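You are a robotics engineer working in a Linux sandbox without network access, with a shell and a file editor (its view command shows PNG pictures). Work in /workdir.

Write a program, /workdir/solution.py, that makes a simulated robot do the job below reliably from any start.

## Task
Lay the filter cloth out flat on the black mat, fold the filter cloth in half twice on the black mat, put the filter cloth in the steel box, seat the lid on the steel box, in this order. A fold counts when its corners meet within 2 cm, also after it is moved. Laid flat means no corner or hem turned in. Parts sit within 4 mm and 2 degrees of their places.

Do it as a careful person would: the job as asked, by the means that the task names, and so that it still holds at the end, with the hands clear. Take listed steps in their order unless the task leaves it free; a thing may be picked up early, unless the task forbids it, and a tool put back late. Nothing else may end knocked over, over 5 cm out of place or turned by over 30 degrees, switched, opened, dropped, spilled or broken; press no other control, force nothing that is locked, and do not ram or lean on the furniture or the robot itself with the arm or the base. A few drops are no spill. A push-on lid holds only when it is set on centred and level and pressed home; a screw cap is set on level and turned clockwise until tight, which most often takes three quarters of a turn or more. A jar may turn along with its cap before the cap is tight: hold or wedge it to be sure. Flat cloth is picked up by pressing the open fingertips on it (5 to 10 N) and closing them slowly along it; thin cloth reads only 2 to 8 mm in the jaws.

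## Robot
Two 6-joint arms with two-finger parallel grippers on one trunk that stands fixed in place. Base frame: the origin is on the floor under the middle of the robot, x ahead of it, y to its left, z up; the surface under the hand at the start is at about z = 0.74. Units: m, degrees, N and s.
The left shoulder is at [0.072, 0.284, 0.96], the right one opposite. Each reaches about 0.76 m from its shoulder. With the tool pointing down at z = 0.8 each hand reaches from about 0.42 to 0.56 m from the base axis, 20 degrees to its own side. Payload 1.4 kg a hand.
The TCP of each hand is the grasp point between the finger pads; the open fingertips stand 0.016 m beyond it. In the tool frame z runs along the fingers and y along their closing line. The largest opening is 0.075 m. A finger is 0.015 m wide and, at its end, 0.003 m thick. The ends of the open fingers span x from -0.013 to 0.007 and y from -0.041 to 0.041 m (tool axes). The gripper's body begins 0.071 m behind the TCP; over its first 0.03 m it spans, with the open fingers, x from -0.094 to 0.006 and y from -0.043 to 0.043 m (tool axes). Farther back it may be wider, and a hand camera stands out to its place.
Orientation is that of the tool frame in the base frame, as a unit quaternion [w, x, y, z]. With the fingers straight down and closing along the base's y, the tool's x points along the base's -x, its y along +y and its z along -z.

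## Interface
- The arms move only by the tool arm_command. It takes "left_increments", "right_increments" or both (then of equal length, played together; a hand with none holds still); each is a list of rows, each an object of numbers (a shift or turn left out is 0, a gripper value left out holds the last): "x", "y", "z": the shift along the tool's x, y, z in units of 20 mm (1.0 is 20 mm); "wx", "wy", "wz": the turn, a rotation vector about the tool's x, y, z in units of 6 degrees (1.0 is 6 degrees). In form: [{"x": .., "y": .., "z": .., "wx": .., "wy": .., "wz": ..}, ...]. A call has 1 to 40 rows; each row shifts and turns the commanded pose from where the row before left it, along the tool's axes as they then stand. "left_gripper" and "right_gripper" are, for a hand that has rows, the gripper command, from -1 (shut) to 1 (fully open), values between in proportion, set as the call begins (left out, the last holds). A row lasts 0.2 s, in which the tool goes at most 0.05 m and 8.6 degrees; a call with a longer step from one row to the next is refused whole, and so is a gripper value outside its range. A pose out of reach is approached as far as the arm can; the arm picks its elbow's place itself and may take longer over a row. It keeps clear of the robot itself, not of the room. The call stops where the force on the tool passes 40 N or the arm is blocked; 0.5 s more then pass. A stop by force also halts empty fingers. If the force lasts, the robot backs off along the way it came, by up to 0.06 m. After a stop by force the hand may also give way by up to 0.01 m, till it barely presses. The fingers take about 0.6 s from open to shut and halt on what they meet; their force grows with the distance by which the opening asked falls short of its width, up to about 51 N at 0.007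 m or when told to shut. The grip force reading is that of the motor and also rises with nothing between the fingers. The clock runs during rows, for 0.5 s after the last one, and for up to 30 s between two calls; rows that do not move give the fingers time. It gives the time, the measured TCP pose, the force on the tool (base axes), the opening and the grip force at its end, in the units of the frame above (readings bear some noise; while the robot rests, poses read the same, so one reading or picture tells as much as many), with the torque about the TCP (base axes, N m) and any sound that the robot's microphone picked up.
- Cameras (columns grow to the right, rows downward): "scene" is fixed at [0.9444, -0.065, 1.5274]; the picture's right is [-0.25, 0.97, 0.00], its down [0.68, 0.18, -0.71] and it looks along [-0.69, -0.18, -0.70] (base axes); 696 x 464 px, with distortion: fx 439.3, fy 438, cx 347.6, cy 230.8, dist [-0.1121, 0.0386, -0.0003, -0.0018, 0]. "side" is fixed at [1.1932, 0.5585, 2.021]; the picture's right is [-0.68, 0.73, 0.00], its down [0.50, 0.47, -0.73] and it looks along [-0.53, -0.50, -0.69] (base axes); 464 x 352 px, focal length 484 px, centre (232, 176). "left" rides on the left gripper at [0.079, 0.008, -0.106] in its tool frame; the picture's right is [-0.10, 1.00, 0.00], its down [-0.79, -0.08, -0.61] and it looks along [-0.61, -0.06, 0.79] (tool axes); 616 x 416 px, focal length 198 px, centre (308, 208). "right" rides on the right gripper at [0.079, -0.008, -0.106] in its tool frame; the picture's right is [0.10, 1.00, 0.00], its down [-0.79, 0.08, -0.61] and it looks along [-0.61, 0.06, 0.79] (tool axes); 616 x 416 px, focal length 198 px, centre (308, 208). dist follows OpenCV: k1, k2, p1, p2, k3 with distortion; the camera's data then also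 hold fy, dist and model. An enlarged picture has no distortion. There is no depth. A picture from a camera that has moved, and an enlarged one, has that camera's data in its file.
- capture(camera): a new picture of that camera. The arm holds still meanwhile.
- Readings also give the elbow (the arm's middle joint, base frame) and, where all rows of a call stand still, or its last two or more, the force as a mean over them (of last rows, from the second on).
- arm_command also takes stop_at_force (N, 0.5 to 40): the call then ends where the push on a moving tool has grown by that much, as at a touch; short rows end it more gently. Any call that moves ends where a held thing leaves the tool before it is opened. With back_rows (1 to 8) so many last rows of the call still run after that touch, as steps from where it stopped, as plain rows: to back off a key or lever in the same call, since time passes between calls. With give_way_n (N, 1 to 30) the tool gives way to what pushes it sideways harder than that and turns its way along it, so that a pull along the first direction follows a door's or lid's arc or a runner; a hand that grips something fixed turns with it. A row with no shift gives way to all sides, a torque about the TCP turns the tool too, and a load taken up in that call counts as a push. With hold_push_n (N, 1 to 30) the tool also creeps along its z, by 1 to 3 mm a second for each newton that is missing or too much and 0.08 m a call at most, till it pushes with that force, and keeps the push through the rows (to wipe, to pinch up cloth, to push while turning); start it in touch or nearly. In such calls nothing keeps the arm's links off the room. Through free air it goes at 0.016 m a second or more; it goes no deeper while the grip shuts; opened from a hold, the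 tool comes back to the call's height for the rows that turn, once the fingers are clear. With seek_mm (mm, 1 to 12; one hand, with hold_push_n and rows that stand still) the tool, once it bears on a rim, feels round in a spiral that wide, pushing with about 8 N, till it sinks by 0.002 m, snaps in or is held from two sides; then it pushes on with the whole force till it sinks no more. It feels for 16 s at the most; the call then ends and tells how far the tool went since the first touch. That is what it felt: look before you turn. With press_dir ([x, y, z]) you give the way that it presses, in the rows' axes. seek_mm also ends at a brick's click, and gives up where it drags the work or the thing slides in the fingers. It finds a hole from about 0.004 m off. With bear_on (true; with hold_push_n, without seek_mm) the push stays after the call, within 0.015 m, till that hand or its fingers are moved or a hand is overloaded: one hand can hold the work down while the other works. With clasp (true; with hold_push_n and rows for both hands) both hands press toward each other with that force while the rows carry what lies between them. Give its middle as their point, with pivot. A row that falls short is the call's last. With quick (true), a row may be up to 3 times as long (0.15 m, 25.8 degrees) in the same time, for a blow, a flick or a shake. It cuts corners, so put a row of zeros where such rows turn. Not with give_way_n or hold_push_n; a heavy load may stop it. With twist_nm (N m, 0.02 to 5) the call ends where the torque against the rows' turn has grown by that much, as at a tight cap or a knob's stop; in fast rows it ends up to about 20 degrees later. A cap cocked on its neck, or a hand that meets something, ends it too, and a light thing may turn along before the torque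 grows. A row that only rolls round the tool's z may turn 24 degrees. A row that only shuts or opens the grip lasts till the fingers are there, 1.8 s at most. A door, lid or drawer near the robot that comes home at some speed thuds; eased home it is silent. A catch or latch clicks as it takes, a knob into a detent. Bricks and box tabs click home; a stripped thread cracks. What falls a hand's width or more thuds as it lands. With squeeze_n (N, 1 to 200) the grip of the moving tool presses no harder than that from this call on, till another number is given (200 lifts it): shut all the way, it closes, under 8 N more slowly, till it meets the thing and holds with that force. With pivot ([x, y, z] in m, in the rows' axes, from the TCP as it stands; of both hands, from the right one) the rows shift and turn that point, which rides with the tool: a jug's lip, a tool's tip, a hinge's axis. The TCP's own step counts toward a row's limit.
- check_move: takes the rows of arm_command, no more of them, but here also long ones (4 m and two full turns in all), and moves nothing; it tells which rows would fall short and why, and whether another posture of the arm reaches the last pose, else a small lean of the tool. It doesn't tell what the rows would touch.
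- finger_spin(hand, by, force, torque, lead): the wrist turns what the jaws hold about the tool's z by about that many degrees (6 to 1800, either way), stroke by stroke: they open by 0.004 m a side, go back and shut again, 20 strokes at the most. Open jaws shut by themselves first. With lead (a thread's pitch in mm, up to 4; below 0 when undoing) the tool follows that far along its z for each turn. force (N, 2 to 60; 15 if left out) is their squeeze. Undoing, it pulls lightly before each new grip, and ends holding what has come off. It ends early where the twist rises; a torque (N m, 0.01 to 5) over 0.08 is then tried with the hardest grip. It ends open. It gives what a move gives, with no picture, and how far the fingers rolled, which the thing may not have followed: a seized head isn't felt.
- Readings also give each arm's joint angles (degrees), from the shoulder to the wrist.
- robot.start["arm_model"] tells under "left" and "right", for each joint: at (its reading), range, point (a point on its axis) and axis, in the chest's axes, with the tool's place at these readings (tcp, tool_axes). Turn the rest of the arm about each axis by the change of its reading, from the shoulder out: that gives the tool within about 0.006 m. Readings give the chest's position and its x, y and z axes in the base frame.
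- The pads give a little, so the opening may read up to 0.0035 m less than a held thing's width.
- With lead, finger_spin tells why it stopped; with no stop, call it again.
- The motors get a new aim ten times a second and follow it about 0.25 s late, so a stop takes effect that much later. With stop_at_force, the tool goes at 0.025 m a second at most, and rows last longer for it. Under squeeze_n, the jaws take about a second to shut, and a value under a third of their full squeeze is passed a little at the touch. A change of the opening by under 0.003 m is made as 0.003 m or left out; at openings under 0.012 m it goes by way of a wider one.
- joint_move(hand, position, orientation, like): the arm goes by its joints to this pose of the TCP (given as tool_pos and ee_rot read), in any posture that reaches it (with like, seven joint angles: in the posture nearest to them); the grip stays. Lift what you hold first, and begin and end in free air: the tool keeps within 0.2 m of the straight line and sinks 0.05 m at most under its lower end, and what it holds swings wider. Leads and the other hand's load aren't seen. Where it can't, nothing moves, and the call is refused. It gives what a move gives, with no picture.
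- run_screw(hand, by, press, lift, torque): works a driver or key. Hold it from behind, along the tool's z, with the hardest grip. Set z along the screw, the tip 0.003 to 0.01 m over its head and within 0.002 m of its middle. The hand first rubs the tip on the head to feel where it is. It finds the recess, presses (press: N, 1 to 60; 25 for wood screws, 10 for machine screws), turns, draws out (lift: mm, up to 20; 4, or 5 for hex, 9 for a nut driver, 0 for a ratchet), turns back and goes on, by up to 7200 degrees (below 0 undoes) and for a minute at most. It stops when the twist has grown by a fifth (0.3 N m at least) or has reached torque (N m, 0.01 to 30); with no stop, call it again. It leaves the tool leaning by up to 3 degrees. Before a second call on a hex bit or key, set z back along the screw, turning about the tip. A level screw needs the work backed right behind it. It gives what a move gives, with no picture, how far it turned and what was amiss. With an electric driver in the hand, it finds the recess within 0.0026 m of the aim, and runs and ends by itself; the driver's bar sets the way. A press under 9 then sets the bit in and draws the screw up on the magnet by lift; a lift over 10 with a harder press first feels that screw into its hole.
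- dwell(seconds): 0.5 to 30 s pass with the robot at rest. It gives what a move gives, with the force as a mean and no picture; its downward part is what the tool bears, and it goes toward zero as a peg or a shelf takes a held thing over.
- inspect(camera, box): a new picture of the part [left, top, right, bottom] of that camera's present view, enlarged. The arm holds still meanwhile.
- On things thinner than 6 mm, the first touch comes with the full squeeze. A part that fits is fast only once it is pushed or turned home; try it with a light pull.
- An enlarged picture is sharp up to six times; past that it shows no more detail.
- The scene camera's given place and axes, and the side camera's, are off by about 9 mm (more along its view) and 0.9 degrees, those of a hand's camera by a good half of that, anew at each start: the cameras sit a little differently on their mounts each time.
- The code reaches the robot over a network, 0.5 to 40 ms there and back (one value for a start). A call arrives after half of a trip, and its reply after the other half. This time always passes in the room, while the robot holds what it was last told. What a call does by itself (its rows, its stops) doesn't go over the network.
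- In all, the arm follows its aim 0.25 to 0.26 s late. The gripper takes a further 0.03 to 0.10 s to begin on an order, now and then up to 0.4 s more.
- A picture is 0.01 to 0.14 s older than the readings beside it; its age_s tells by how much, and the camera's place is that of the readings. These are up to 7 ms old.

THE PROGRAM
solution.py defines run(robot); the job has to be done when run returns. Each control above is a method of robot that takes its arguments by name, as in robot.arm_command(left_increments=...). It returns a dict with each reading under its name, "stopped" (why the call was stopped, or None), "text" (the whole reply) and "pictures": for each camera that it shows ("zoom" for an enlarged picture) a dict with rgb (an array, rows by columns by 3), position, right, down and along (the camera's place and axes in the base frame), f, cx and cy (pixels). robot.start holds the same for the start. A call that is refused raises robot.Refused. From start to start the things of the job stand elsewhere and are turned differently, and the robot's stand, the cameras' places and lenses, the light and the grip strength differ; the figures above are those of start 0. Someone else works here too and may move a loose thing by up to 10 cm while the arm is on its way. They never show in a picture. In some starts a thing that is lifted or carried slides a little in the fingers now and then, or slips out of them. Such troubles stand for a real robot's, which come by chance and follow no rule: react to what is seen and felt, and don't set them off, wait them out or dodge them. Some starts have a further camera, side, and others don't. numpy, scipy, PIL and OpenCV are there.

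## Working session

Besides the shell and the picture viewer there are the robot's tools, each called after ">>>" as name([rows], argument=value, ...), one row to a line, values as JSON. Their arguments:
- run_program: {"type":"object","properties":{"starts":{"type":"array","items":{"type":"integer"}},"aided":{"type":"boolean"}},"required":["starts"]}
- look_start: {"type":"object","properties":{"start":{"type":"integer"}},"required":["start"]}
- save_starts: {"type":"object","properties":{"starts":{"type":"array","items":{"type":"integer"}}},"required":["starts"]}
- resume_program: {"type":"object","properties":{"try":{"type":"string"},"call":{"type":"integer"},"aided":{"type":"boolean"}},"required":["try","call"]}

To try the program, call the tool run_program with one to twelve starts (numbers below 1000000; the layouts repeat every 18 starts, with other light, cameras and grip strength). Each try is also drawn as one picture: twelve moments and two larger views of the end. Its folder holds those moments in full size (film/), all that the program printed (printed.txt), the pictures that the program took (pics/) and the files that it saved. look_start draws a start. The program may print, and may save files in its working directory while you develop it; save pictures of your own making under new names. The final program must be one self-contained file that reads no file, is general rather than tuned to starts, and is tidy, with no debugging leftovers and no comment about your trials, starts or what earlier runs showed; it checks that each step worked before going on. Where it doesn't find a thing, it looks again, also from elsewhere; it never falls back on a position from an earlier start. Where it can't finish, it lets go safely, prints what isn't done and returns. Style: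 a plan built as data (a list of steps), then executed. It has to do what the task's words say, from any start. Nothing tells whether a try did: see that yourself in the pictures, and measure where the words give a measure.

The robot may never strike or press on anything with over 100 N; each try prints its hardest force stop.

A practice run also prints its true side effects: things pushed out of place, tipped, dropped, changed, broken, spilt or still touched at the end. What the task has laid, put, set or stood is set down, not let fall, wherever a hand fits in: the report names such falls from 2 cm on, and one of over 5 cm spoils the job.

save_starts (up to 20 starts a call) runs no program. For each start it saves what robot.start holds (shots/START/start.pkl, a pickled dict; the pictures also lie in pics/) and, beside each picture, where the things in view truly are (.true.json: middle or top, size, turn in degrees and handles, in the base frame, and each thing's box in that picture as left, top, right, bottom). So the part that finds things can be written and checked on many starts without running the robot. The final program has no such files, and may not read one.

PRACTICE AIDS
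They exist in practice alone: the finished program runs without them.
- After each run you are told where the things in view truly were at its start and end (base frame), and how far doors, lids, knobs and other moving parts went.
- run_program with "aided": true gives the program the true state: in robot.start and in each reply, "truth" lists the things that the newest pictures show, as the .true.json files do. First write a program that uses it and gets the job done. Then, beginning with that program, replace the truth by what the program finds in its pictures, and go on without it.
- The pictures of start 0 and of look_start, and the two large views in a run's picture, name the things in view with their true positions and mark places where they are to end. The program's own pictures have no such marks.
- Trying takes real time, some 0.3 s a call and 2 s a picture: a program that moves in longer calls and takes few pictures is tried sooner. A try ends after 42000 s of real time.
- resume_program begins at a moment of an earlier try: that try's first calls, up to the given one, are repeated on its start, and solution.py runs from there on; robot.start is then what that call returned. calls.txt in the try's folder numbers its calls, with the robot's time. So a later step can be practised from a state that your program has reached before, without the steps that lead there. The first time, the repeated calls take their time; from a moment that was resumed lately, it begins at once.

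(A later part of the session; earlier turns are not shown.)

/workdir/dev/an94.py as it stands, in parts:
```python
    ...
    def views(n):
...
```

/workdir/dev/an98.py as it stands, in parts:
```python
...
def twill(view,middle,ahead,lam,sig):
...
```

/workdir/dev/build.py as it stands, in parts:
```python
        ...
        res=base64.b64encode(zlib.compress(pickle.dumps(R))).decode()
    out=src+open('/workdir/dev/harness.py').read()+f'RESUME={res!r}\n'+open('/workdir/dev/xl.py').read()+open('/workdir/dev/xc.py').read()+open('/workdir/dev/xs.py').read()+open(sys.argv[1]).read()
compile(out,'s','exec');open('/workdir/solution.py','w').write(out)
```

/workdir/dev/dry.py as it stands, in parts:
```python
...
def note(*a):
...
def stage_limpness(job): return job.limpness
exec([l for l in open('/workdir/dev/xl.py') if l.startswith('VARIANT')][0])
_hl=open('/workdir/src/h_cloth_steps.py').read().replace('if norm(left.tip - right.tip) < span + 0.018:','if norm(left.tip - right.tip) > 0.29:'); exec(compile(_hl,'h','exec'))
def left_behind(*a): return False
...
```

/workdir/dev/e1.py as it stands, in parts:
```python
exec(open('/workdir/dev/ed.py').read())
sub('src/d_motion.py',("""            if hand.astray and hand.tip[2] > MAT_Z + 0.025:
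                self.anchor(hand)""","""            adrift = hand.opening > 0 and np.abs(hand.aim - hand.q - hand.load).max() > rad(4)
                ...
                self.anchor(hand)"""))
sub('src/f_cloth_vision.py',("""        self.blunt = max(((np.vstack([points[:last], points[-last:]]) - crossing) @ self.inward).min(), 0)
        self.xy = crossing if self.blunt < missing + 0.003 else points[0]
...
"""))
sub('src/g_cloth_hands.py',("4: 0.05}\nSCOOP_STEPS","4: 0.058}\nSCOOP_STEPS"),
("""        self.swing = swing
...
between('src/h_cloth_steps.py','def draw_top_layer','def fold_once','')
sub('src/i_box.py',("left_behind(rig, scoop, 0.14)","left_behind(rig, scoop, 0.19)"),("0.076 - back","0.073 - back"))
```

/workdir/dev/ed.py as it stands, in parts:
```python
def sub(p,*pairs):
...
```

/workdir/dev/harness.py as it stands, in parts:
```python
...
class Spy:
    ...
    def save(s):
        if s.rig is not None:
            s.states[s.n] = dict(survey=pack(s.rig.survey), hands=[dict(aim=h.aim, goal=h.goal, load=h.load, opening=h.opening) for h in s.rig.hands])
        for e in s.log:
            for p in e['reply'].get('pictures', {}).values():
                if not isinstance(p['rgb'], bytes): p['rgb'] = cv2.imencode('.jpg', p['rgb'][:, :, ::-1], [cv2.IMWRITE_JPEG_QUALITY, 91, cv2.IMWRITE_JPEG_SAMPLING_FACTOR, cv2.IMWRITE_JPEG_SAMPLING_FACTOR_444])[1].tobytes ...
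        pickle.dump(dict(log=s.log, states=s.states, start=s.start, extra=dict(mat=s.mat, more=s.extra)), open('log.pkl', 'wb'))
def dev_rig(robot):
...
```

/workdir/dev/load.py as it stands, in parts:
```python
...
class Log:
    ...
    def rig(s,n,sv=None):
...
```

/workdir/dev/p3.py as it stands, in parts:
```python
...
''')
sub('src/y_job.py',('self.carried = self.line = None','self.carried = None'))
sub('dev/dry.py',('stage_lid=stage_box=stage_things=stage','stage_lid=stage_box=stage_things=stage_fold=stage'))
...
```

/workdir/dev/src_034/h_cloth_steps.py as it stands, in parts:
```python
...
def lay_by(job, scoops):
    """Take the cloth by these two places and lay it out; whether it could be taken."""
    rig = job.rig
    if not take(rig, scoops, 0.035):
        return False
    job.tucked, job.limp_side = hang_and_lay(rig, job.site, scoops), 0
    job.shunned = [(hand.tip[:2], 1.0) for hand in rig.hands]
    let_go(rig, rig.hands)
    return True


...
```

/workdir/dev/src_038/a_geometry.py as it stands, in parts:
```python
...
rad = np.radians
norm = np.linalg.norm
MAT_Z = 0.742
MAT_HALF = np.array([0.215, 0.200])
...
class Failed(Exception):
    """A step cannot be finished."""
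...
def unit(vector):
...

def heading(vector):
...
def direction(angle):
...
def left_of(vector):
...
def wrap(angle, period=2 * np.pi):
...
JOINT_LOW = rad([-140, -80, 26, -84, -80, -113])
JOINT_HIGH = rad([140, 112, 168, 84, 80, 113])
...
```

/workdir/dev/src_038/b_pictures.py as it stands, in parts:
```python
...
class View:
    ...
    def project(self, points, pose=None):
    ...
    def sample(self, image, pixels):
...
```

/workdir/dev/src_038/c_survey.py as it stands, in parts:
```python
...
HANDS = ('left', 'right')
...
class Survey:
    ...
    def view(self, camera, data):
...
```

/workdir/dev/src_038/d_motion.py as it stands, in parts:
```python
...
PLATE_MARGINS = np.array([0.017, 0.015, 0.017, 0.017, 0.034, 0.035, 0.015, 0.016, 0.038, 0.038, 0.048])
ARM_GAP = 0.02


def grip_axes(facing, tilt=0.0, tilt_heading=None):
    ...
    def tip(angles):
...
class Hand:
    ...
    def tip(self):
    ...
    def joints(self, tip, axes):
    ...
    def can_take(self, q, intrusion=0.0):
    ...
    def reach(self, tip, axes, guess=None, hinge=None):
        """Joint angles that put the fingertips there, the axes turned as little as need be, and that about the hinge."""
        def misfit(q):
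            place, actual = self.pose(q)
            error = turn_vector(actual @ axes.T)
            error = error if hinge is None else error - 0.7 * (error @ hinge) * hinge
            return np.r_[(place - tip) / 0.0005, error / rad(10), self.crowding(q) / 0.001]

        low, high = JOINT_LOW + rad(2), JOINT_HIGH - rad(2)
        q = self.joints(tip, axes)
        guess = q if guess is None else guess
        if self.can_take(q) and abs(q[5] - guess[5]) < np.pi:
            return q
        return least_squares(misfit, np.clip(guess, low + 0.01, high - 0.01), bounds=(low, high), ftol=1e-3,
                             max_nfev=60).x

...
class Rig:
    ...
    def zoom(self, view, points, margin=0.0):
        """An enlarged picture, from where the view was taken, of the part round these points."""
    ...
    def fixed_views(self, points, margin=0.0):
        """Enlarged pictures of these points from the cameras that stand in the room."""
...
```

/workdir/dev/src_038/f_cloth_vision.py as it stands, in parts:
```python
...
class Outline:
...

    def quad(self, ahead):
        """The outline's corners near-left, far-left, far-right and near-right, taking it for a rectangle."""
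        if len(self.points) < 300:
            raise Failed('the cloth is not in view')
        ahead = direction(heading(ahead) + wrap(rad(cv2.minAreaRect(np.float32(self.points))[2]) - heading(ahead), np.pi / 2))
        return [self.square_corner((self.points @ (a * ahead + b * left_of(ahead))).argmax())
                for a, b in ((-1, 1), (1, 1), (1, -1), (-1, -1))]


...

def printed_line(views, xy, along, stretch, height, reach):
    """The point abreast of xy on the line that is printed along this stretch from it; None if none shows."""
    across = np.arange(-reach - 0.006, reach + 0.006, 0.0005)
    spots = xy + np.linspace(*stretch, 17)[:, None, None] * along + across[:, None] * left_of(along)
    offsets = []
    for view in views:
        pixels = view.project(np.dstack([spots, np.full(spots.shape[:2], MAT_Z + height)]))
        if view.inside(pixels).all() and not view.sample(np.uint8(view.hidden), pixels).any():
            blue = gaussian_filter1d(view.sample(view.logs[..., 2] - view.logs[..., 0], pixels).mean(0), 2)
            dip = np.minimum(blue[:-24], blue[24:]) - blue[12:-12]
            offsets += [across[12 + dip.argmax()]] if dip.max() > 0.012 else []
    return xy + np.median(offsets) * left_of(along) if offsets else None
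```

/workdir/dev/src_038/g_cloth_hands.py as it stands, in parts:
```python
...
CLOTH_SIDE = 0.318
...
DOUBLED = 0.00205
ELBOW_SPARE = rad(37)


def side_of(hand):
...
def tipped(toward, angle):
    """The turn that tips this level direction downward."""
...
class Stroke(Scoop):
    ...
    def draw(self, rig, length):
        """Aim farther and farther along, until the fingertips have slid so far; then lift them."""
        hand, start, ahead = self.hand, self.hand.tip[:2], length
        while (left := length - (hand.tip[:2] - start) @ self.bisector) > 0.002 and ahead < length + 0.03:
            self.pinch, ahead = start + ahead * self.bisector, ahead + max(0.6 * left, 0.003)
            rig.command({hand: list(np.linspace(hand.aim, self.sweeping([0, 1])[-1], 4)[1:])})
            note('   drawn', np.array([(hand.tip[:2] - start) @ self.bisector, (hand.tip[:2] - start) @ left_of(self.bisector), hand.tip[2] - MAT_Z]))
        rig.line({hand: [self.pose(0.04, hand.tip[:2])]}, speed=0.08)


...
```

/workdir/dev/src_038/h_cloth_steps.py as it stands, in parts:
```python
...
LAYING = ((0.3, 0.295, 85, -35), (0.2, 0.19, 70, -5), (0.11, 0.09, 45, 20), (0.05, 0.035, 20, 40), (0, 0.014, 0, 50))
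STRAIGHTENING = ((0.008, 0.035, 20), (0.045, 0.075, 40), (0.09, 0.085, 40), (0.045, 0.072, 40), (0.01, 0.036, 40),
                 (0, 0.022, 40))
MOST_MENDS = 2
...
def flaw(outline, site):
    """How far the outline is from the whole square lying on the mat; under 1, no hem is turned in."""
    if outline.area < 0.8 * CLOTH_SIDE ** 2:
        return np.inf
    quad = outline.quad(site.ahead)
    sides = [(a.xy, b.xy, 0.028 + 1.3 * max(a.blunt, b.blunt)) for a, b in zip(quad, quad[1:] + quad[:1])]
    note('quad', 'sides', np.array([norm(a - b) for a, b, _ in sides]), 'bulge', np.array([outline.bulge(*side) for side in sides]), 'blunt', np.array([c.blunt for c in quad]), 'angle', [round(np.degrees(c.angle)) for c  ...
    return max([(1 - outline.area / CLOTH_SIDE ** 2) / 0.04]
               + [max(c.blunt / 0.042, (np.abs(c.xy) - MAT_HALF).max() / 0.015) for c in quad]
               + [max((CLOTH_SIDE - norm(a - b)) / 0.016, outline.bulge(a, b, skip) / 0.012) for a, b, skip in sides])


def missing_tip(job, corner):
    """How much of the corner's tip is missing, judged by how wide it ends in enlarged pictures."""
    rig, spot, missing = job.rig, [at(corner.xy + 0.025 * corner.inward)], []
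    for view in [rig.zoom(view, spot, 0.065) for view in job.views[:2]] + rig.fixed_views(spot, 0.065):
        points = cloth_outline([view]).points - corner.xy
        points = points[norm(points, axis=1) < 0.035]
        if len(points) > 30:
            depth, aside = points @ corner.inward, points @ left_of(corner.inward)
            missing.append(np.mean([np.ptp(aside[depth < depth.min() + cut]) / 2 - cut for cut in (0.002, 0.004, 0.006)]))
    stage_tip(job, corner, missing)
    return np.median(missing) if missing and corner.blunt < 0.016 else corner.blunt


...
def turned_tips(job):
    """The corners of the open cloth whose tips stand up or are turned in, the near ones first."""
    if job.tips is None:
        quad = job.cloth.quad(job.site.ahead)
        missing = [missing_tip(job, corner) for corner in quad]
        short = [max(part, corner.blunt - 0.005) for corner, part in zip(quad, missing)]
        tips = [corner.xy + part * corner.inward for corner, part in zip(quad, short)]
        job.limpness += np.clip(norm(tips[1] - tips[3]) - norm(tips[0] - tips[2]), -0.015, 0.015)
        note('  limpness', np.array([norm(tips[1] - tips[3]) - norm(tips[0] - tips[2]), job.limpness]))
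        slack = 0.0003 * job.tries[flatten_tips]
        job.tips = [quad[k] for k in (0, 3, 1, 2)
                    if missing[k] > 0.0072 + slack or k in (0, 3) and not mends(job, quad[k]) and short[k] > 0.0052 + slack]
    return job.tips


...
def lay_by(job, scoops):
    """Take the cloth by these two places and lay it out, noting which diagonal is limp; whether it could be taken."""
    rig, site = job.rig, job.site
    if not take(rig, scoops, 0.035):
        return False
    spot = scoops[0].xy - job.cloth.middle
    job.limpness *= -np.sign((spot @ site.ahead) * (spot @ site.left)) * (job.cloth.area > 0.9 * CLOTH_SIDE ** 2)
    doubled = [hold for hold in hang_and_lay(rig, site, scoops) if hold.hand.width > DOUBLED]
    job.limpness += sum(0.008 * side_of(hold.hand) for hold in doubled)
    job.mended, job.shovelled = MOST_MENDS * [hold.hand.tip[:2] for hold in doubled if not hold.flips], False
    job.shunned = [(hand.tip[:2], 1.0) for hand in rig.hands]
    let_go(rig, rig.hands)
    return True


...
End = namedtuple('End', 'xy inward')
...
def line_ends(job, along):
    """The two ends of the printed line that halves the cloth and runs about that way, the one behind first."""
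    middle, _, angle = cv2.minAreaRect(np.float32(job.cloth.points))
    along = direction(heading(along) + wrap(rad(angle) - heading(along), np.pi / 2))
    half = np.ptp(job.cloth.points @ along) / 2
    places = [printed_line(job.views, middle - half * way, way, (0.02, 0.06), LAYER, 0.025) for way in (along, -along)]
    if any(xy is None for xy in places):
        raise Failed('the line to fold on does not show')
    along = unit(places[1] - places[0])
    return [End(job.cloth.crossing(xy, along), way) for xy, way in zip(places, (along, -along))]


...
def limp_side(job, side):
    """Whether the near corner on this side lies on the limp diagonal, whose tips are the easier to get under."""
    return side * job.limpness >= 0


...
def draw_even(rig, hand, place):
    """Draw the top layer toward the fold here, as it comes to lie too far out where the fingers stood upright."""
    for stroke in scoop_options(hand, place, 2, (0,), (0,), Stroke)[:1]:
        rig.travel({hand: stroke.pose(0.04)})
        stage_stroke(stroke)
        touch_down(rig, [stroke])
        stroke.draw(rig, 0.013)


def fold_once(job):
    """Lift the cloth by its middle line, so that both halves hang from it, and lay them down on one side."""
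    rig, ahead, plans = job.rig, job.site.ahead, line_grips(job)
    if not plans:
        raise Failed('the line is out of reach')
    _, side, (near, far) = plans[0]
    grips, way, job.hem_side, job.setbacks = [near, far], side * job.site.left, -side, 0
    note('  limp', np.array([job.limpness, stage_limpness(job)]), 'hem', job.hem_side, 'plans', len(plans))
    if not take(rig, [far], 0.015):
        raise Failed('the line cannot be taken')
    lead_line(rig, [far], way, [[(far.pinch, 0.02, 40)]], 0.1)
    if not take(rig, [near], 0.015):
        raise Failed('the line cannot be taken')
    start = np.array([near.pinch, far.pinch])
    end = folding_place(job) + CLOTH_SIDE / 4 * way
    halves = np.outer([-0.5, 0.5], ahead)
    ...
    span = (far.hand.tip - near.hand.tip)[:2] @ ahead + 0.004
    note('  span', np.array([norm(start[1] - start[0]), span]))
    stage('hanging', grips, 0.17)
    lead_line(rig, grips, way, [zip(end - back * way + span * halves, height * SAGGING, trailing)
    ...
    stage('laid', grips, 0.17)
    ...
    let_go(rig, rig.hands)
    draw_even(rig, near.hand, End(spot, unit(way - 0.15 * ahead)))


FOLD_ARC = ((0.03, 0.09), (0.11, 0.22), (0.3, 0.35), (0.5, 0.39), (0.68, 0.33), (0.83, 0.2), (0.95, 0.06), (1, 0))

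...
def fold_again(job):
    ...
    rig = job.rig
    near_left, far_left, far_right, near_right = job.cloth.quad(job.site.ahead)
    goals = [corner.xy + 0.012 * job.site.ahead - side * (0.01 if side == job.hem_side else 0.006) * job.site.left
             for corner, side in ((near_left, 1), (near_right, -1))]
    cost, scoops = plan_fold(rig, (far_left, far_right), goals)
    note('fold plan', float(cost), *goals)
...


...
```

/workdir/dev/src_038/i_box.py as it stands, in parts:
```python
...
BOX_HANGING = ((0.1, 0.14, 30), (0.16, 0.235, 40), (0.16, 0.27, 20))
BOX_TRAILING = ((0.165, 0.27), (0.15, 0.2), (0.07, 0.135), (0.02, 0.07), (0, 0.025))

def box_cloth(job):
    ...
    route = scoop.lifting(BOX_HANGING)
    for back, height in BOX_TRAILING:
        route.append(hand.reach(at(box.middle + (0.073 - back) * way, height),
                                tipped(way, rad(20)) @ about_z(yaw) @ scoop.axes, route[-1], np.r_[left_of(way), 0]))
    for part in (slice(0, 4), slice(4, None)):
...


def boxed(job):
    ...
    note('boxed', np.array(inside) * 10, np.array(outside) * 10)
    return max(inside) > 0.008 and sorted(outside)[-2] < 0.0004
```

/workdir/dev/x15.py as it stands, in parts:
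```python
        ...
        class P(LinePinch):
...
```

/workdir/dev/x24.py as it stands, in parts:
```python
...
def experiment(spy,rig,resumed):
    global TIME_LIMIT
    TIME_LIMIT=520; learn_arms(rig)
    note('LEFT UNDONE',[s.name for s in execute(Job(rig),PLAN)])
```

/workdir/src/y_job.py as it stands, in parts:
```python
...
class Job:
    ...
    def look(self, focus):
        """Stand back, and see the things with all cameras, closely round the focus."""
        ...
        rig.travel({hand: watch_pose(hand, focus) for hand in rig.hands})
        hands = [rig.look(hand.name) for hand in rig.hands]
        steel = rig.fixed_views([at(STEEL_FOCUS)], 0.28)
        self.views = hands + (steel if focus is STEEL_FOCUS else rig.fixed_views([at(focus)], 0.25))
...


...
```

```bash
cd /workdir; cat dev/ed.py; python3 - <<'E'
import sys; sys.path.insert(0,'dev')
from ed import *
sub('src/f_cloth_vision.py',
('''def printed_line(views''','''def twill(view, outline, ahead):
    """Which way the ribs of the open cloth's weave slant: above zero where it is limp from near right to far left."""
    ahead, steps = outline.squared(ahead), np.arange(-0.125, 0.125, 0.001)
    spots = outline.middle + steps[:, None, None] * ahead + steps[:, None] * left_of(ahead)
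    light = view.sample(view.logs.mean(2), view.project(np.dstack([spots, np.full(spots.shape[:2], MAT_Z + 0.002)])))
    light = light - cv2.GaussianBlur(light, (0, 0), 6)

    def ribs(angle):
        waves = [cv2.getGaborKernel((49, 49), 8, angle, 10, 1, phase, cv2.CV_32F) for phase in (0, np.pi / 2)]
        return np.median(np.hypot(*[cv2.filter2D(light, -1, wave) for wave in waves]))

    return np.log(ribs(np.pi / 4) / ribs(-np.pi / 4))


def printed_line(views'''),
('''    def quad(self, ahead):
        """The outline's corners near-left, far-left, far-right and near-right, taking it for a rectangle."""
        if len(self.points) < 300:
            raise Failed('the cloth is not in view')
        ahead = direction(heading(ahead) + wrap(rad(cv2.minAreaRect(np.float32(self.points))[2]) - heading(ahead), np.pi / 2))
''','''    def squared(self, way):
        """The direction of the side that runs most nearly that way, taking the outline for a rectangle."""
        if len(self.points) < 300:
            raise Failed('the cloth is not in view')
        angle = rad(cv2.minAreaRect(np.float32(self.points))[2])
        return direction(heading(way) + wrap(angle - heading(way), np.pi / 2))

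    def quad(self, ahead):
        """The outline's corners near-left, far-left, far-right and near-right, taking it for a rectangle."""
        ahead = self.squared(ahead)
'''))
sub('src/h_cloth_steps.py',
('''        tips = [corner.xy + part * corner.inward for corner, part in zip(quad, short)]
        job.limpness += np.clip(norm(tips[1] - tips[3]) - norm(tips[0] - tips[2]), -0.015, 0.015)
        note('  limpness', np.array([norm(tips[1] - tips[3]) - norm(tips[0] - tips[2]), job.limpness]))
''',''),
('''lay it out, noting which diagonal is limp; whether''','''lay it out; whether'''),
('''    spot = scoops[0].xy - job.cloth.middle
    job.limpness *= -np.sign((spot @ site.ahead) * (spot @ site.left)) * (job.cloth.area > 0.9 * CLOTH_SIDE ** 2)
''',''),
('''    job.limpness += sum(0.008 * side_of(hold.hand) for hold in doubled)
''',''),
('''    return side * job.limpness >= 0''','''    return side * sum(twill(view, job.cloth, job.site.ahead) for view in job.views if view.camera not in HANDS) <= 0'''),
('''np.array([job.limpness, stage_limpness(job)]),''','''limp_side(job, 1), stage_limpness(job) > 0,'''),
('''[rig.zoom(view, spot, 0.065) for view in job.views[:2]] + rig.fixed_views(spot, 0.065):''',
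 '''[rig.zoom(view, spot, 0.065) for view in job.views if view.camera in HANDS] + rig.fixed_views(spot, 0.065):'''),
('''    middle, _, angle = cv2.minAreaRect(np.float32(job.cloth.points))
    along = direction(heading(along) + wrap(rad(angle) - heading(along), np.pi / 2))
''','''    along, middle = job.cloth.squared(along), cv2.minAreaRect(np.float32(job.cloth.points))[0]
'''),
('stroke.draw(rig, 0.013)','stroke.draw(rig, 0.006)'),
('End(spot, unit(way - 0.15 * ahead))','End(spot, way)'),
('''    goals = [corner.xy + 0.012 * job.site.ahead - side * (0.01 if side == job.hem_side else 0.006) * job.site.left
             for corner, side in ((near_left, 1), (near_right, -1))]
''','''    ahead = job.cloth.squared(job.site.ahead)
    goals = [corner.xy + FOLD_INSETS[side == job.hem_side] @ [ahead, -side * left_of(ahead)]
             for corner, side in ((near_left, 1), (near_right, -1))]
'''),
('''FOLD_ARC = (''','''FOLD_INSETS = {True: np.array([0.012, 0.021]), False: np.array([0.018, 0.0175])}
FOLD_ARC = ('''),
('''(0.045, 0.072, 40), (0.01, 0.036, 40),
                 (0, 0.022, 40))''','''(0.048, 0.072, 40), (0.016, 0.036, 40),
                 (0.007, 0.022, 40))'''),
('(np.abs(c.xy) - MAT_HALF).max() / 0.015)','(np.abs(c.xy) - MAT_HALF).max() / 0.02)'))
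sub('src/g_cloth_hands.py',
('> 0.002 and ahead < length + 0.03:','> 0.0015 and ahead < length + 0.03:'),
('ahead + max(0.6 * left, 0.003)','ahead + max(0.6 * left, 0.002)'),
('ELBOW_SPARE = rad(37)\n',''))
sub('src/d_motion.py',
('ARM_GAP = 0.02\n','ARM_GAP = 0.02\nELBOW_SPARE = rad(37)\n'),
('''        low, high = JOINT_LOW + rad(2), JOINT_HIGH - rad(2)
        q = self.joints(tip, axes)
        guess = q if guess is None else guess
        if self.can_take(q) and abs(q[5] - guess[5]) < np.pi:''','''        low, high = JOINT_LOW + rad(2), JOINT_HIGH - rad(2)
        low[2] = np.interp(tip[2] - MAT_Z, [0.035, 0.08], [low[2], ELBOW_SPARE + rad(2)])  # a stretched arm shakes
        q = self.joints(tip, axes)
        guess = q if guess is None else guess
        if self.can_take(q) and q[2] > low[2] and abs(q[5] - guess[5]) < np.pi:'''))
sub('src/y_job.py',
('''        hands = [rig.look(hand.name) for hand in rig.hands]
''','''        hands = [view for view in map(rig.look, HANDS) if view.registered]
'''))
sub('src/i_box.py',('sorted(outside)[-2] <','min(sorted(outside)[-2:]) <'),
('BOX_TRAILING = ((0.165, 0.27), (0.15, 0.2), (0.07, 0.135), (0.02, 0.07), (0, 0.025))','BOX_TRAILING = ((0.165, 0.27, 20), (0.15, 0.2, 20), (0.07, 0.135, 25), (0.02, 0.07, 36), (0, 0.025, 36))'),
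('for back, height in BOX_TRAILING','for back, height, lean in BOX_TRAILING'),('tipped(way, rad(20))','tipped(way, rad(lean))'))
E
cat dev/dry.py | head -80
```

```text
def sub(p,*pairs):
    p='/workdir/'+p; s=open(p).read()
    for a,b in pairs:
        assert s.count(a)==1,(p,a,s.count(a)); s=s.replace(a,b)
    open(p,'w').write(s)
def between(p,a,b,new):
    p='/workdir/'+p; s=open(p).read(); i=s.index(a); j=s.index(b,i+1) if b else len(s)
    open(p,'w').write(s[:i]+new+s[j:])
# dry.py layout.. : kinematic dry run of the cloth steps with scripted outlines
exec(open('/workdir/dev/load.py').read())
VERB='-v' in sys.argv
def note(*a):
    if VERB or a[0] in('  limp','fold plan','box plan','knob tilt','folded'): print('   ',*a)
def stage(*a): pass
stage_stroke=stage_lid=stage_box=stage_things=stage_fold=stage_scoop=stage_snap=stage
def stage_drag(): return .012
def stage_limpness(job): return job.limpness
exec([l for l in open('/workdir/dev/xl.py') if l.startswith('VARIANT')][0])
_hl=open('/workdir/src/h_cloth_steps.py').read().replace('if norm(left.tip - right.tip) < span + 0.018:','if norm(left.tip - right.tip) > 0.29:'); exec(compile(_hl,'h','exec'))
def left_behind(*a): return False
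def stage_target(b,s): return b.middle
class Kin:
    Refused=RuntimeError
    def __init__(s,start):
        s.start=start; s.t=0; s.least=.008; s.q={h:rad(np.array(start[h+'_joint angles'])[[0,1,3,4,5,6]]-[0,0,0,0,90,0])*JOINT_SIGNS[h] for h in HANDS}; s.c={h:q.copy() for h,q in s.q.items()}; s.w=dict.fromkeys(HANDS,.075); s.rig=None; s.worst={}
    def reply(s):
        r=dict(stopped=None,text='',time_s=s.t)
        for h in HANDS:
            r[h+'_joint angles']=np.insert(np.degrees(s.q[h]*JOINT_SIGNS[h])+[0,0,0,0,90,0],2,0); r[h+'_grip_width']=s.w[h]; r[h+'_wrist_force']=np.zeros(3)
        return r
    def arm_command(s,**k):
        n=len(k.get('left_increments') or k['right_increments']); assert 0<n<=40; s.t+=.2*n+.5
        import inspect; who='/'.join([f.function for f in inspect.stack(0) if f.function not in('arm_command','command','play','line','<module>')][:2])
        for i in range(n):
            for h in HANDS:
                if h+'_increments' in k:
                    row=k[h+'_increments'][i]; tcp,A=chain(s.c[h])[3:]; d=.02*np.array([row[a] for a in 'xyz']); w=rad(6)*np.array([row[a] for a in('wx','wy','wz')]); assert norm(d)<=.05 and norm(w)<=rad(8.6)
                    s.c[h]=solve_chain(tcp+A@d,A@turn(w)); st=stiction(s.q[h]); s.q[h]=np.clip(s.q[h],s.c[h]-st,s.c[h]+st)
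            if min(x.pose(s.q[x.name])[0][2] for x in s.rig.hands)<MAT_Z-.004: continue
            B=[x.balls(s.q[x.name]) for x in s.rig.hands]
            for key,v in [('arms',gap_between(*B))]+[('crowd'+x.name[0],-x.crowding(s.q[x.name]).max()) for x in s.rig.hands]+[(nm,min(t.gaps(b).min() for b in B)) for nm,t in s.rig.obstacles.items()]: s.worst[key]=min(s.worst.get(key,(9,'')),(v,who+(f' {[int(s.rig.obstacles[key].gaps(b).argmin()) for b in B]}' if key in s.rig.obstacles else f' {s.rig.hands[key[-1]=="r"].crowding(s.q[HANDS[key[-1]=="r"]]).argmax()}' if key[0]=='c' else '')+f' {np.degrees(s.q[HANDS[key!="crowdl"]]).round()}'))
        for h in HANDS:
            if h+'_gripper' in k: s.w[h]=max((k[h+'_gripper']+1)/2*.075,s.least)
        return s.reply()
    def dwell(s,seconds): s.t+=seconds; return s.reply()
    def report(s,tag): print(f'  {tag} t={s.t:.0f}',{k:(round(float(v)*1e3),w) for k,(v,w) in s.worst.items() if v<(-.004 if k[0]=='c' else .03 if k=='arms' else .012)}); s.worst={}
def poly(P):
    m=np.zeros(TABLE_GRID.xy.shape[:2],np.uint8); cv2.fillPoly(m,[np.int32(TABLE_GRID.cell(np.array(P))[:,::-1]*16)],1,shift=4); return Outline(m)
NOW=[None]
def cloth_outline(v): return NOW[0]
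Rig.look=Rig.zoom=Rig.glance=lambda s,*a:None
def printed_line(views,xy,*a): return xy
Rig.fixed_views=lambda s,*a:[]
def make(n):
    st=pickle.load(open(f'/workdir/shots/{n}/start.pkl','rb')); T={t['name']:t for t in json.load(open(f'/workdir/shots/{n}/pics/000_scene.true.json'))['things']}; m=T['black mat']
    sv=Survey(st,np.array(m['top'][:2]),rad(m['yaw']+90)); r=Kin(st); rig=r.rig=Rig(r,sv)
    sq=lambda t,*a:Square((np.array(t['centre'])-m['top'])@about_z(rad(m['yaw']+90)),rad(t['yaw']-m['yaw']),*a)
    rig.obstacles.update(box=sq(T['steel box'],.103,.048),lid=sq(T['steel lid'],.105,.008),knob=sq(T['steel lid'],.014,.035))
    return r,rig
def rect(site,a,b,c,d): return poly([site.xy(a,c),site.xy(b,c),site.xy(b,d),site.xy(a,d)])
Rig.close_views=lambda s,*a:[]
def fit_lid(v,l): return l
def fit_box(v,b): return b
def hide(v,l): return v
def rim_shows(*a): return False
Rig.look=Rig.zoom=Rig.glance=lambda s,*a:None
def _look(s,focus):
    s.rig.travel({hand: watch_pose(hand, focus) for hand in s.rig.hands}); s.cloth=NOW[0]; s.track([])
Job.look=_look
if __name__=='__main__':
  for n in [int(a) for a in sys.argv[1:] if a[0]!='-']:
    r,rig=make(n); job=Job(rig); site=job.site; h=.159; print(n,site.middle); t0=time.time(); job.box,job.lid=rig.obstacles['box'],rig.obstacles['lid']
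    def go(f,o,tag,focus=MAT_FOCUS):
        if o is not None: job.cloth=NOW[0]=o
        try: f(job)
        except Failed as e: print('  FAILED',e)
        free_hands(job); job.look(focus); r.report(tag)
    job.look(MAT_FOCUS); r.report('start')
    if not lid_aside(job):
        r.least=.031; go(park_lid,None,'park'); job.lid=parking_place(job); job.look(MAT_FOCUS); r.least=.008; print('  aside',lid_aside(job))
    if '-s' in sys.argv:
      go(spread_cloth,poly([(-.07,.26),(-.2,.37),(-.08,.45),(.02,.36)]),'trail')
      job.misses=3; go(spread_cloth,poly(job.box.middle+np.array([(-.07,.07),(-.07,-.07),(.07,-.07),(.07,.07)])),'anywhere')
      for tag,o in (('tri',poly([(-.13,.28),(-.13,-.15),(.09,.07)])),('sq',rect(site,-h,h,-h,h))): go(spread_cloth,o,tag)
    if '-m' in sys.argv:
      for a,b in ((-1,1),(1,1),(1,-1),(-1,-1)):
        r.least=.0022; job.shovelled=False; P=[site.xy(h*x,h*y) for x,y in ((-1,1),(1,1),(1,-1),(-1,-1))]; k=((-1,1),(1,1),(1,-1),(-1,-1)).index((a,b)); P=P[k:]+P[:k]
        go(lambda job:straighten_tip(job,job.cloth.quad(site.ahead)[k]),poly([P[0]+.02*unit(P[1]-P[0])]+P[1:]+[P[0]+.02*unit(P[3]-P[0])]),f'mend{k}'); r.least=.008
```

```bash
cd /workdir; sed -i 's/^def stage_limpness(job): return job.limpness/def stage_limpness(job): return 0\ndef limp_side(job,side): return side>0/' dev/dry.py; sed -n 80,120p dev/dry.py; nproc; (python3 dev/dry.py 1 2 -s -m > /tmp/d1.txt 2>&1 & python3 dev/dry.py 5 9 -s -m > /tmp/d2.txt 2>&1 & wait); cat /tmp/d1.txt /tmp/d2.txt | cut -c1-250
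```

```text
        r.least=.0022; job.shovelled=False; P=[site.xy(h*x,h*y) for x,y in ((-1,1),(1,1),(1,-1),(-1,-1))]; k=((-1,1),(1,1),(1,-1),(-1,-1)).index((a,b)); P=P[k:]+P[:k]
        go(lambda job:straighten_tip(job,job.cloth.quad(site.ahead)[k]),poly([P[0]+.02*unit(P[1]-P[0])]+P[1:]+[P[0]+.02*unit(P[3]-P[0])]),f'mend{k}'); r.least=.008
    job.limpness=1 if '-L' in sys.argv else -1 if '-R' in sys.argv else 0
    go(fold_once,rect(site,-h,h,-h,h),'fold1'); c=folding_place(job)-[CLOTH_SIDE/2,0]
    go(fold_again,poly(c+np.array([(0,-.081),(.324,-.081),(.324,.081),(0,.081)])),'fold2')
    go(box_cloth,poly(c+np.array([(0,-.081),(.16,-.081),(.16,.081),(0,.081)])),'box',STEEL_FOCUS)
    if '-l' in sys.argv:
      r.least=.031; go(seat_lid,None,'lid',STEEL_FOCUS); job.lid=Square(job.box.middle,job.box.yaw,LID_HALF,LID_ON_BOX); job.look(STEEL_FOCUS); print('  seated',seated(job)); r.report('check'); go(seat_lid,None,'relid',STEEL_FOCUS)
    print('  cpu',round(time.time()-t0))
2
1 [0.034 0.03 ]
  start t=3 {}
  trail t=37 {}
  anywhere t=65 {}
  tri t=100 {}
  sq t=132 {}
  mend0 t=162 {}
  mend1 t=195 {}
  mend2 t=229 {}
  mend3 t=260 {}
      limp True False hem 1 plans 2
  fold1 t=330 {}
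    fold plan 2.422222222222369 [-0.116  0.13 ] [-0.11   0.007]
  fold2 t=360 {}
  box t=392 {}
  cpu 24
2 [-0.046  0.03 ]
  start t=3 {}
  trail t=37 {}
  anywhere t=65 {}
  tri t=104 {}
  sq t=139 {'crowdl': (-4, 'lead/hang_and_lay 26 [ -3.  39. 112.   8. -73. -65.]'), 'crowdr': (-5, 'lead/hang_and_lay 34 [-10.  43. 112.   3.  73.   5.]'), 'box': (8, 'lead/hang_and_lay [21, 18] [-10.  43. 112.   3.  73.   5.]')}
  mend0 t=168 {}
  mend1 t=202 {}
  mend2 t=235 {}
  mend3 t=266 {}
      limp True False hem 1 plans 1
  fold1 t=337 {}
    fold plan 3.208888888889134 [-0.196  0.13 ] [-0.19   0.007]
  fold2 t=367 {}
  box t=399 {}
  cpu 28
5 [-0.016  0.02 ]
  start t=4 {}
  trail t=37 {}
  anywhere t=65 {}
  tri t=102 {'crowdl': (-5, 'lead/hang_and_lay 26 [  7.  46. 127.  -1. -74. -13.]')}
  sq t=136 {}
  mend0 t=166 {}
  mend1 t=199 {}
  mend2 t=233 {'crowdr': (-6, 'straighten_tip/<lambda> 34 [ 23.  57.  83.   4. -20.  35.]'), 'box': (7, 'straighten_tip/<lambda> [0, 18] [ 23.  57.  83.   4. -20.  35.]')}
  mend3 t=263 {}
      limp True False hem 1 plans 2
  fold1 t=333 {}
    fold plan 2.5688888888889734 [-0.166  0.08 ] [-0.16  -0.043]
  fold2 t=364 {}
  box t=395 {}
  cpu 23
9 [-0.046  0.025]
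  start t=3 {}
  trail t=37 {}
  anywhere t=66 {}
  tri t=103 {}
  sq t=139 {'box': (9, 'lead/hang_and_lay [21, 18] [  7.  34. 127. -25.  53. -14.]')}
  mend0 t=169 {}
  mend1 t=203 {}
  mend2 t=236 {}
  mend3 t=266 {}
      limp True False hem -1 plans 1
  fold1 t=336 {'arms': (26, 'grip/let_go [ 55.  70.  42.  65.  -5. -54.]')}
    fold plan 3.66720262993253 [-0.19  0.08] [-0.196 -0.044]
  fold2 t=367 {}
  box t=403 {}
  cpu 28
```

```bash
cd /workdir; python3 - <<'E'
import sys; sys.path.insert(0,'dev')
from ed import *
sub('dev/harness.py',("        pickle.dump(dict(log=s.log, states=s.states, start=s.start, extra=dict(mat=s.mat, more=s.extra)), open('log.pkl', 'wb'))",
"""        class P(pickle.Pickler):
            def reducer_override(p, o):
                t = o if isinstance(o, type) else type(o)
                return (str, (repr(o),)) if '<locals>' in t.__qualname__ else NotImplemented
        with open('log.pkl', 'wb') as f: P(f).dump(dict(log=s.log, states=s.states, start=s.start, extra=dict(mat=s.mat, more=s.extra)))"""))
E
cat dev/xl.py dev/xc.py dev/xs.py | cut -c1-220; sed -i 's/TIME_LIMIT=520/TIME_LIMIT=850/' dev/x24.py; python3 dev/build.py dev/x24.py; rm -rf dev/src_039; cp -r src dev/src_039
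```

```text
LIDS=np.array([[0.263, -0.644], [0.659, -0.388], [0.683, -0.403], [0.705, -0.352], [0.706, -0.343], [0.647, -0.348], [0.618, -0.231], [0.623, -0.29], [0.678, -0.251], [0.73, -0.211], [0.639, -0.254], [0.581, -0.254], [0.
def layout(spy):
    t=spy.thing('steel lid'); return int(norm(LIDS-t['centre'][:2],axis=1).argmin())
def last_truth(spy,name):
    return next((t for e in spy.log[::-1] for t in e['reply'].get('truth') or [] if t['name']==name),None) or next(t for t in spy.start['truth'] if t['name']==name)
def true_square(spy,name,half=.103,height=.048):
    t=last_truth(spy,name); return Square(to_mat(spy,t['centre']),rad(t['yaw']-spy.mat['yaw']),half,height)
VARIANT=dict(wide=.03,long=.035,fill=.8,swing=0)
def fresh_truth(name):
    spy=SPY[0]
    for cam in (None,'scene','left','right'):
        if cam: spy.capture(camera=cam)
        for e in spy.log[::-1]:
            if e['name'] not in('capture','inspect'): break
            t=next((t for t in e['reply'].get('truth') or [] if t['name']==name),None)
            if t: return t
    return last_truth(spy,name)
def dq(s,T): return 'None' if s is None else f'{((s.middle-T.middle)*1e3).round(1)} {np.degrees(wrap(s.yaw-T.yaw,np.pi/2)):.1f}d z{(s.height-T.height)*1e3:.1f} sl{np.degrees(s.slope).round(1)}'
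def true_lid():
    spy=SPY[0]; t=fresh_truth('steel lid'); s=Square(to_mat(spy,t['centre']),rad(t['yaw']-spy.mat['yaw']),.105,t['centre'][2]-.801+.0515); s.t=t; return s
def stage_lid(tag,a,b=None,aim=None):
    spy=SPY[0]
    if not spy.truth: return note('  ',tag,a.middle,None if b is None else dq(b,a))
    T=true_lid(); B=true_square(spy,'steel box'); B.height=.0515
    note('  ',tag,'| true-box',dq(T,B).split(' sl')[0],'tilt',T.t['tilt'],'| thought',dq(a,T),*(['| aim',aim-B.middle,'box',B.middle] if aim is not None else ['| seen',dq(b,T)]))
def stage_box(tag,b):
    if SPY[0].truth: note('  ',tag,dq(b,true_square(SPY[0],'steel box')))
    else: note('  ',tag,b and b.middle)
def stage_things(job):
    spy=SPY[0]
    if not spy.truth: return note('   things',job.lid.middle,job.lid.height,job.box.middle)
    L=true_lid(); B=true_square(spy,'steel box')
    if max(norm(job.lid.middle-L.middle),norm(job.box.middle-B.middle),abs(job.lid.height-L.height))>.003 or not job.lid.half: note('   THINGS lid',dq(job.lid,L),job.lid.half,'box',dq(job.box,B))
def print(*a): note('PRINT',*a)
def flat_truth(job):
    t=fresh_truth('filter cloth'); C=to_mat(SPY[0],t['own_corners']); D=np.sort([norm(C[i]-C[j]) for i in range(4) for j in range(i)])
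    note('flaw',float(flaw(job.cloth,job.site)))
    return t['lies_open']>=.97 and D[0]>.3 and job.cloth.quad(job.site.ahead) is not None
def attempt(job,name,act,focus,look=True):
    note('####',name,1); ok=True
    try: act(job)
    except (Failed,job.rig.robot.Refused) as e: print(f'{name}: {e}'); ok=False
    if look or not ok: free_hands(job); job.look(focus)
    return ok
def corners_now():
    return to_mat(SPY[0],fresh_truth('filter cloth')['own_corners'])-[0,0,MAT_Z]
def snap(rig,tag,point,margin=.12,hands=()):
    n=SPY[0].n+1; rig.fixed_views([point],margin)
    for h in hands: rig.glance(h)
    C=corners_now(); note('  snap',tag,f'pic{n}',C,'D',np.sort([norm(C[i]-C[j]) for i in range(4) for j in range(i)]),'tips',*[h.tip-[0,0,MAT_Z] for h in rig.hands],'w',[round(h.width*1e4) for h in rig.hands])
def resumed_job(spy,rig,focus=MAT_FOCUS):
    job=Job(rig); job.box=true_square(spy,'steel box',BOX_HALF,BOX_RIM); job.lid=true_lid(); job.lid.half=LID_HALF; job.lid.height=max(job.lid.height,.008)
    hands=[rig.look(h.name) for h in rig.hands]; steel=rig.fixed_views([at(STEEL_FOCUS)],0.28)
    job.views=hands+rig.fixed_views([at(focus)],.25); job.cloth=cloth_outline(job.views); job.track(steel+hands)
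    return job
REC=[]; RNG=[np.random.default_rng(0)]
def stage_fold(tag,scoops):
    rig=SPY[0].rig; snap(rig,tag,np.mean([s.hand.tip for s in scoops],0)*[1,1,0]+[0,0,MAT_Z+.03],.2,[s.hand for s in scoops])
def vary(s,**k):
    for a,v in k.items(): setattr(s,a,v[RNG[0].integers(len(v))] if isinstance(v,tuple) else v)
    s.aim_at(s.xy); return s
def stage_scoop(tag,scoops):
    spy=SPY[0]
    for s in scoops:
        if isinstance(s,LinePinch): continue
        if tag=='down':
            s.rec=dict(kind=getattr(s,'name',type(s).__name__),hand=s.hand.name,**{k:getattr(s,k) for k in 'xy bisector inward layers opening step lead slide press narrowest tilt facing swing middle pinch'.split()}); REC
        d=s.rec[tag]=dict(pose=s.hand.pose(),w=s.hand.width,F=s.hand.force.copy(),q=s.hand.q.copy(),n=spy.n)
        if tag!='ready' and (s.layers>1 or tag!='shut'):
            spy.inspect(camera=s.hand.name,box=[218,120,398,242]); d['pic']=spy.n
            if spy.truth: d['C']=to_mat(spy,fresh_truth('filter cloth')['own_corners'])
            if tag in('held','high') and 'C' in d:
                t,A=d['pose']; k=np.argsort(norm(d['C']-t,axis=1))[:s.layers]; r=s.rec
                note(f"   {tag} {r['kind']} {s.hand.name[0]} sw{np.degrees(s.swing):.0f} op{s.opening*1e3:.0f} st{s.step*1e3:.1f} ld{s.lead*1e3:.0f} sl{s.slide} | w{s.hand.width*1e4:.0f} z{(t[2]-MAT_Z)*1e3:.0f} pinch {(s
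def caught(s):
    d=s.rec.get('high') or s.rec['held']; t,A=d['pose']; k=np.argsort(norm(d['C']-t,axis=1))[:s.layers]; L=(d['C'][k]-t)@A
    return (d['C'][k][:,2]>t[2]-.006).all() and (np.abs(L[:,1])<.007).all()
def undo(rig,scoops):
    home={s:s.pinch-((s.pinch-s.xy)@s.inward-.015)*s.inward for s in scoops}
    rig.line({s.hand:[s.pose(.004,home[s],1)] for s in scoops},speed=.06)
    rig.grip({s.hand:.016 for s in scoops})
    rig.line({s.hand:[s.pose(.005,home[s]-.024*s.inward),s.pose(.04,home[s]-.024*s.inward)] for s in scoops},speed=.08)
```

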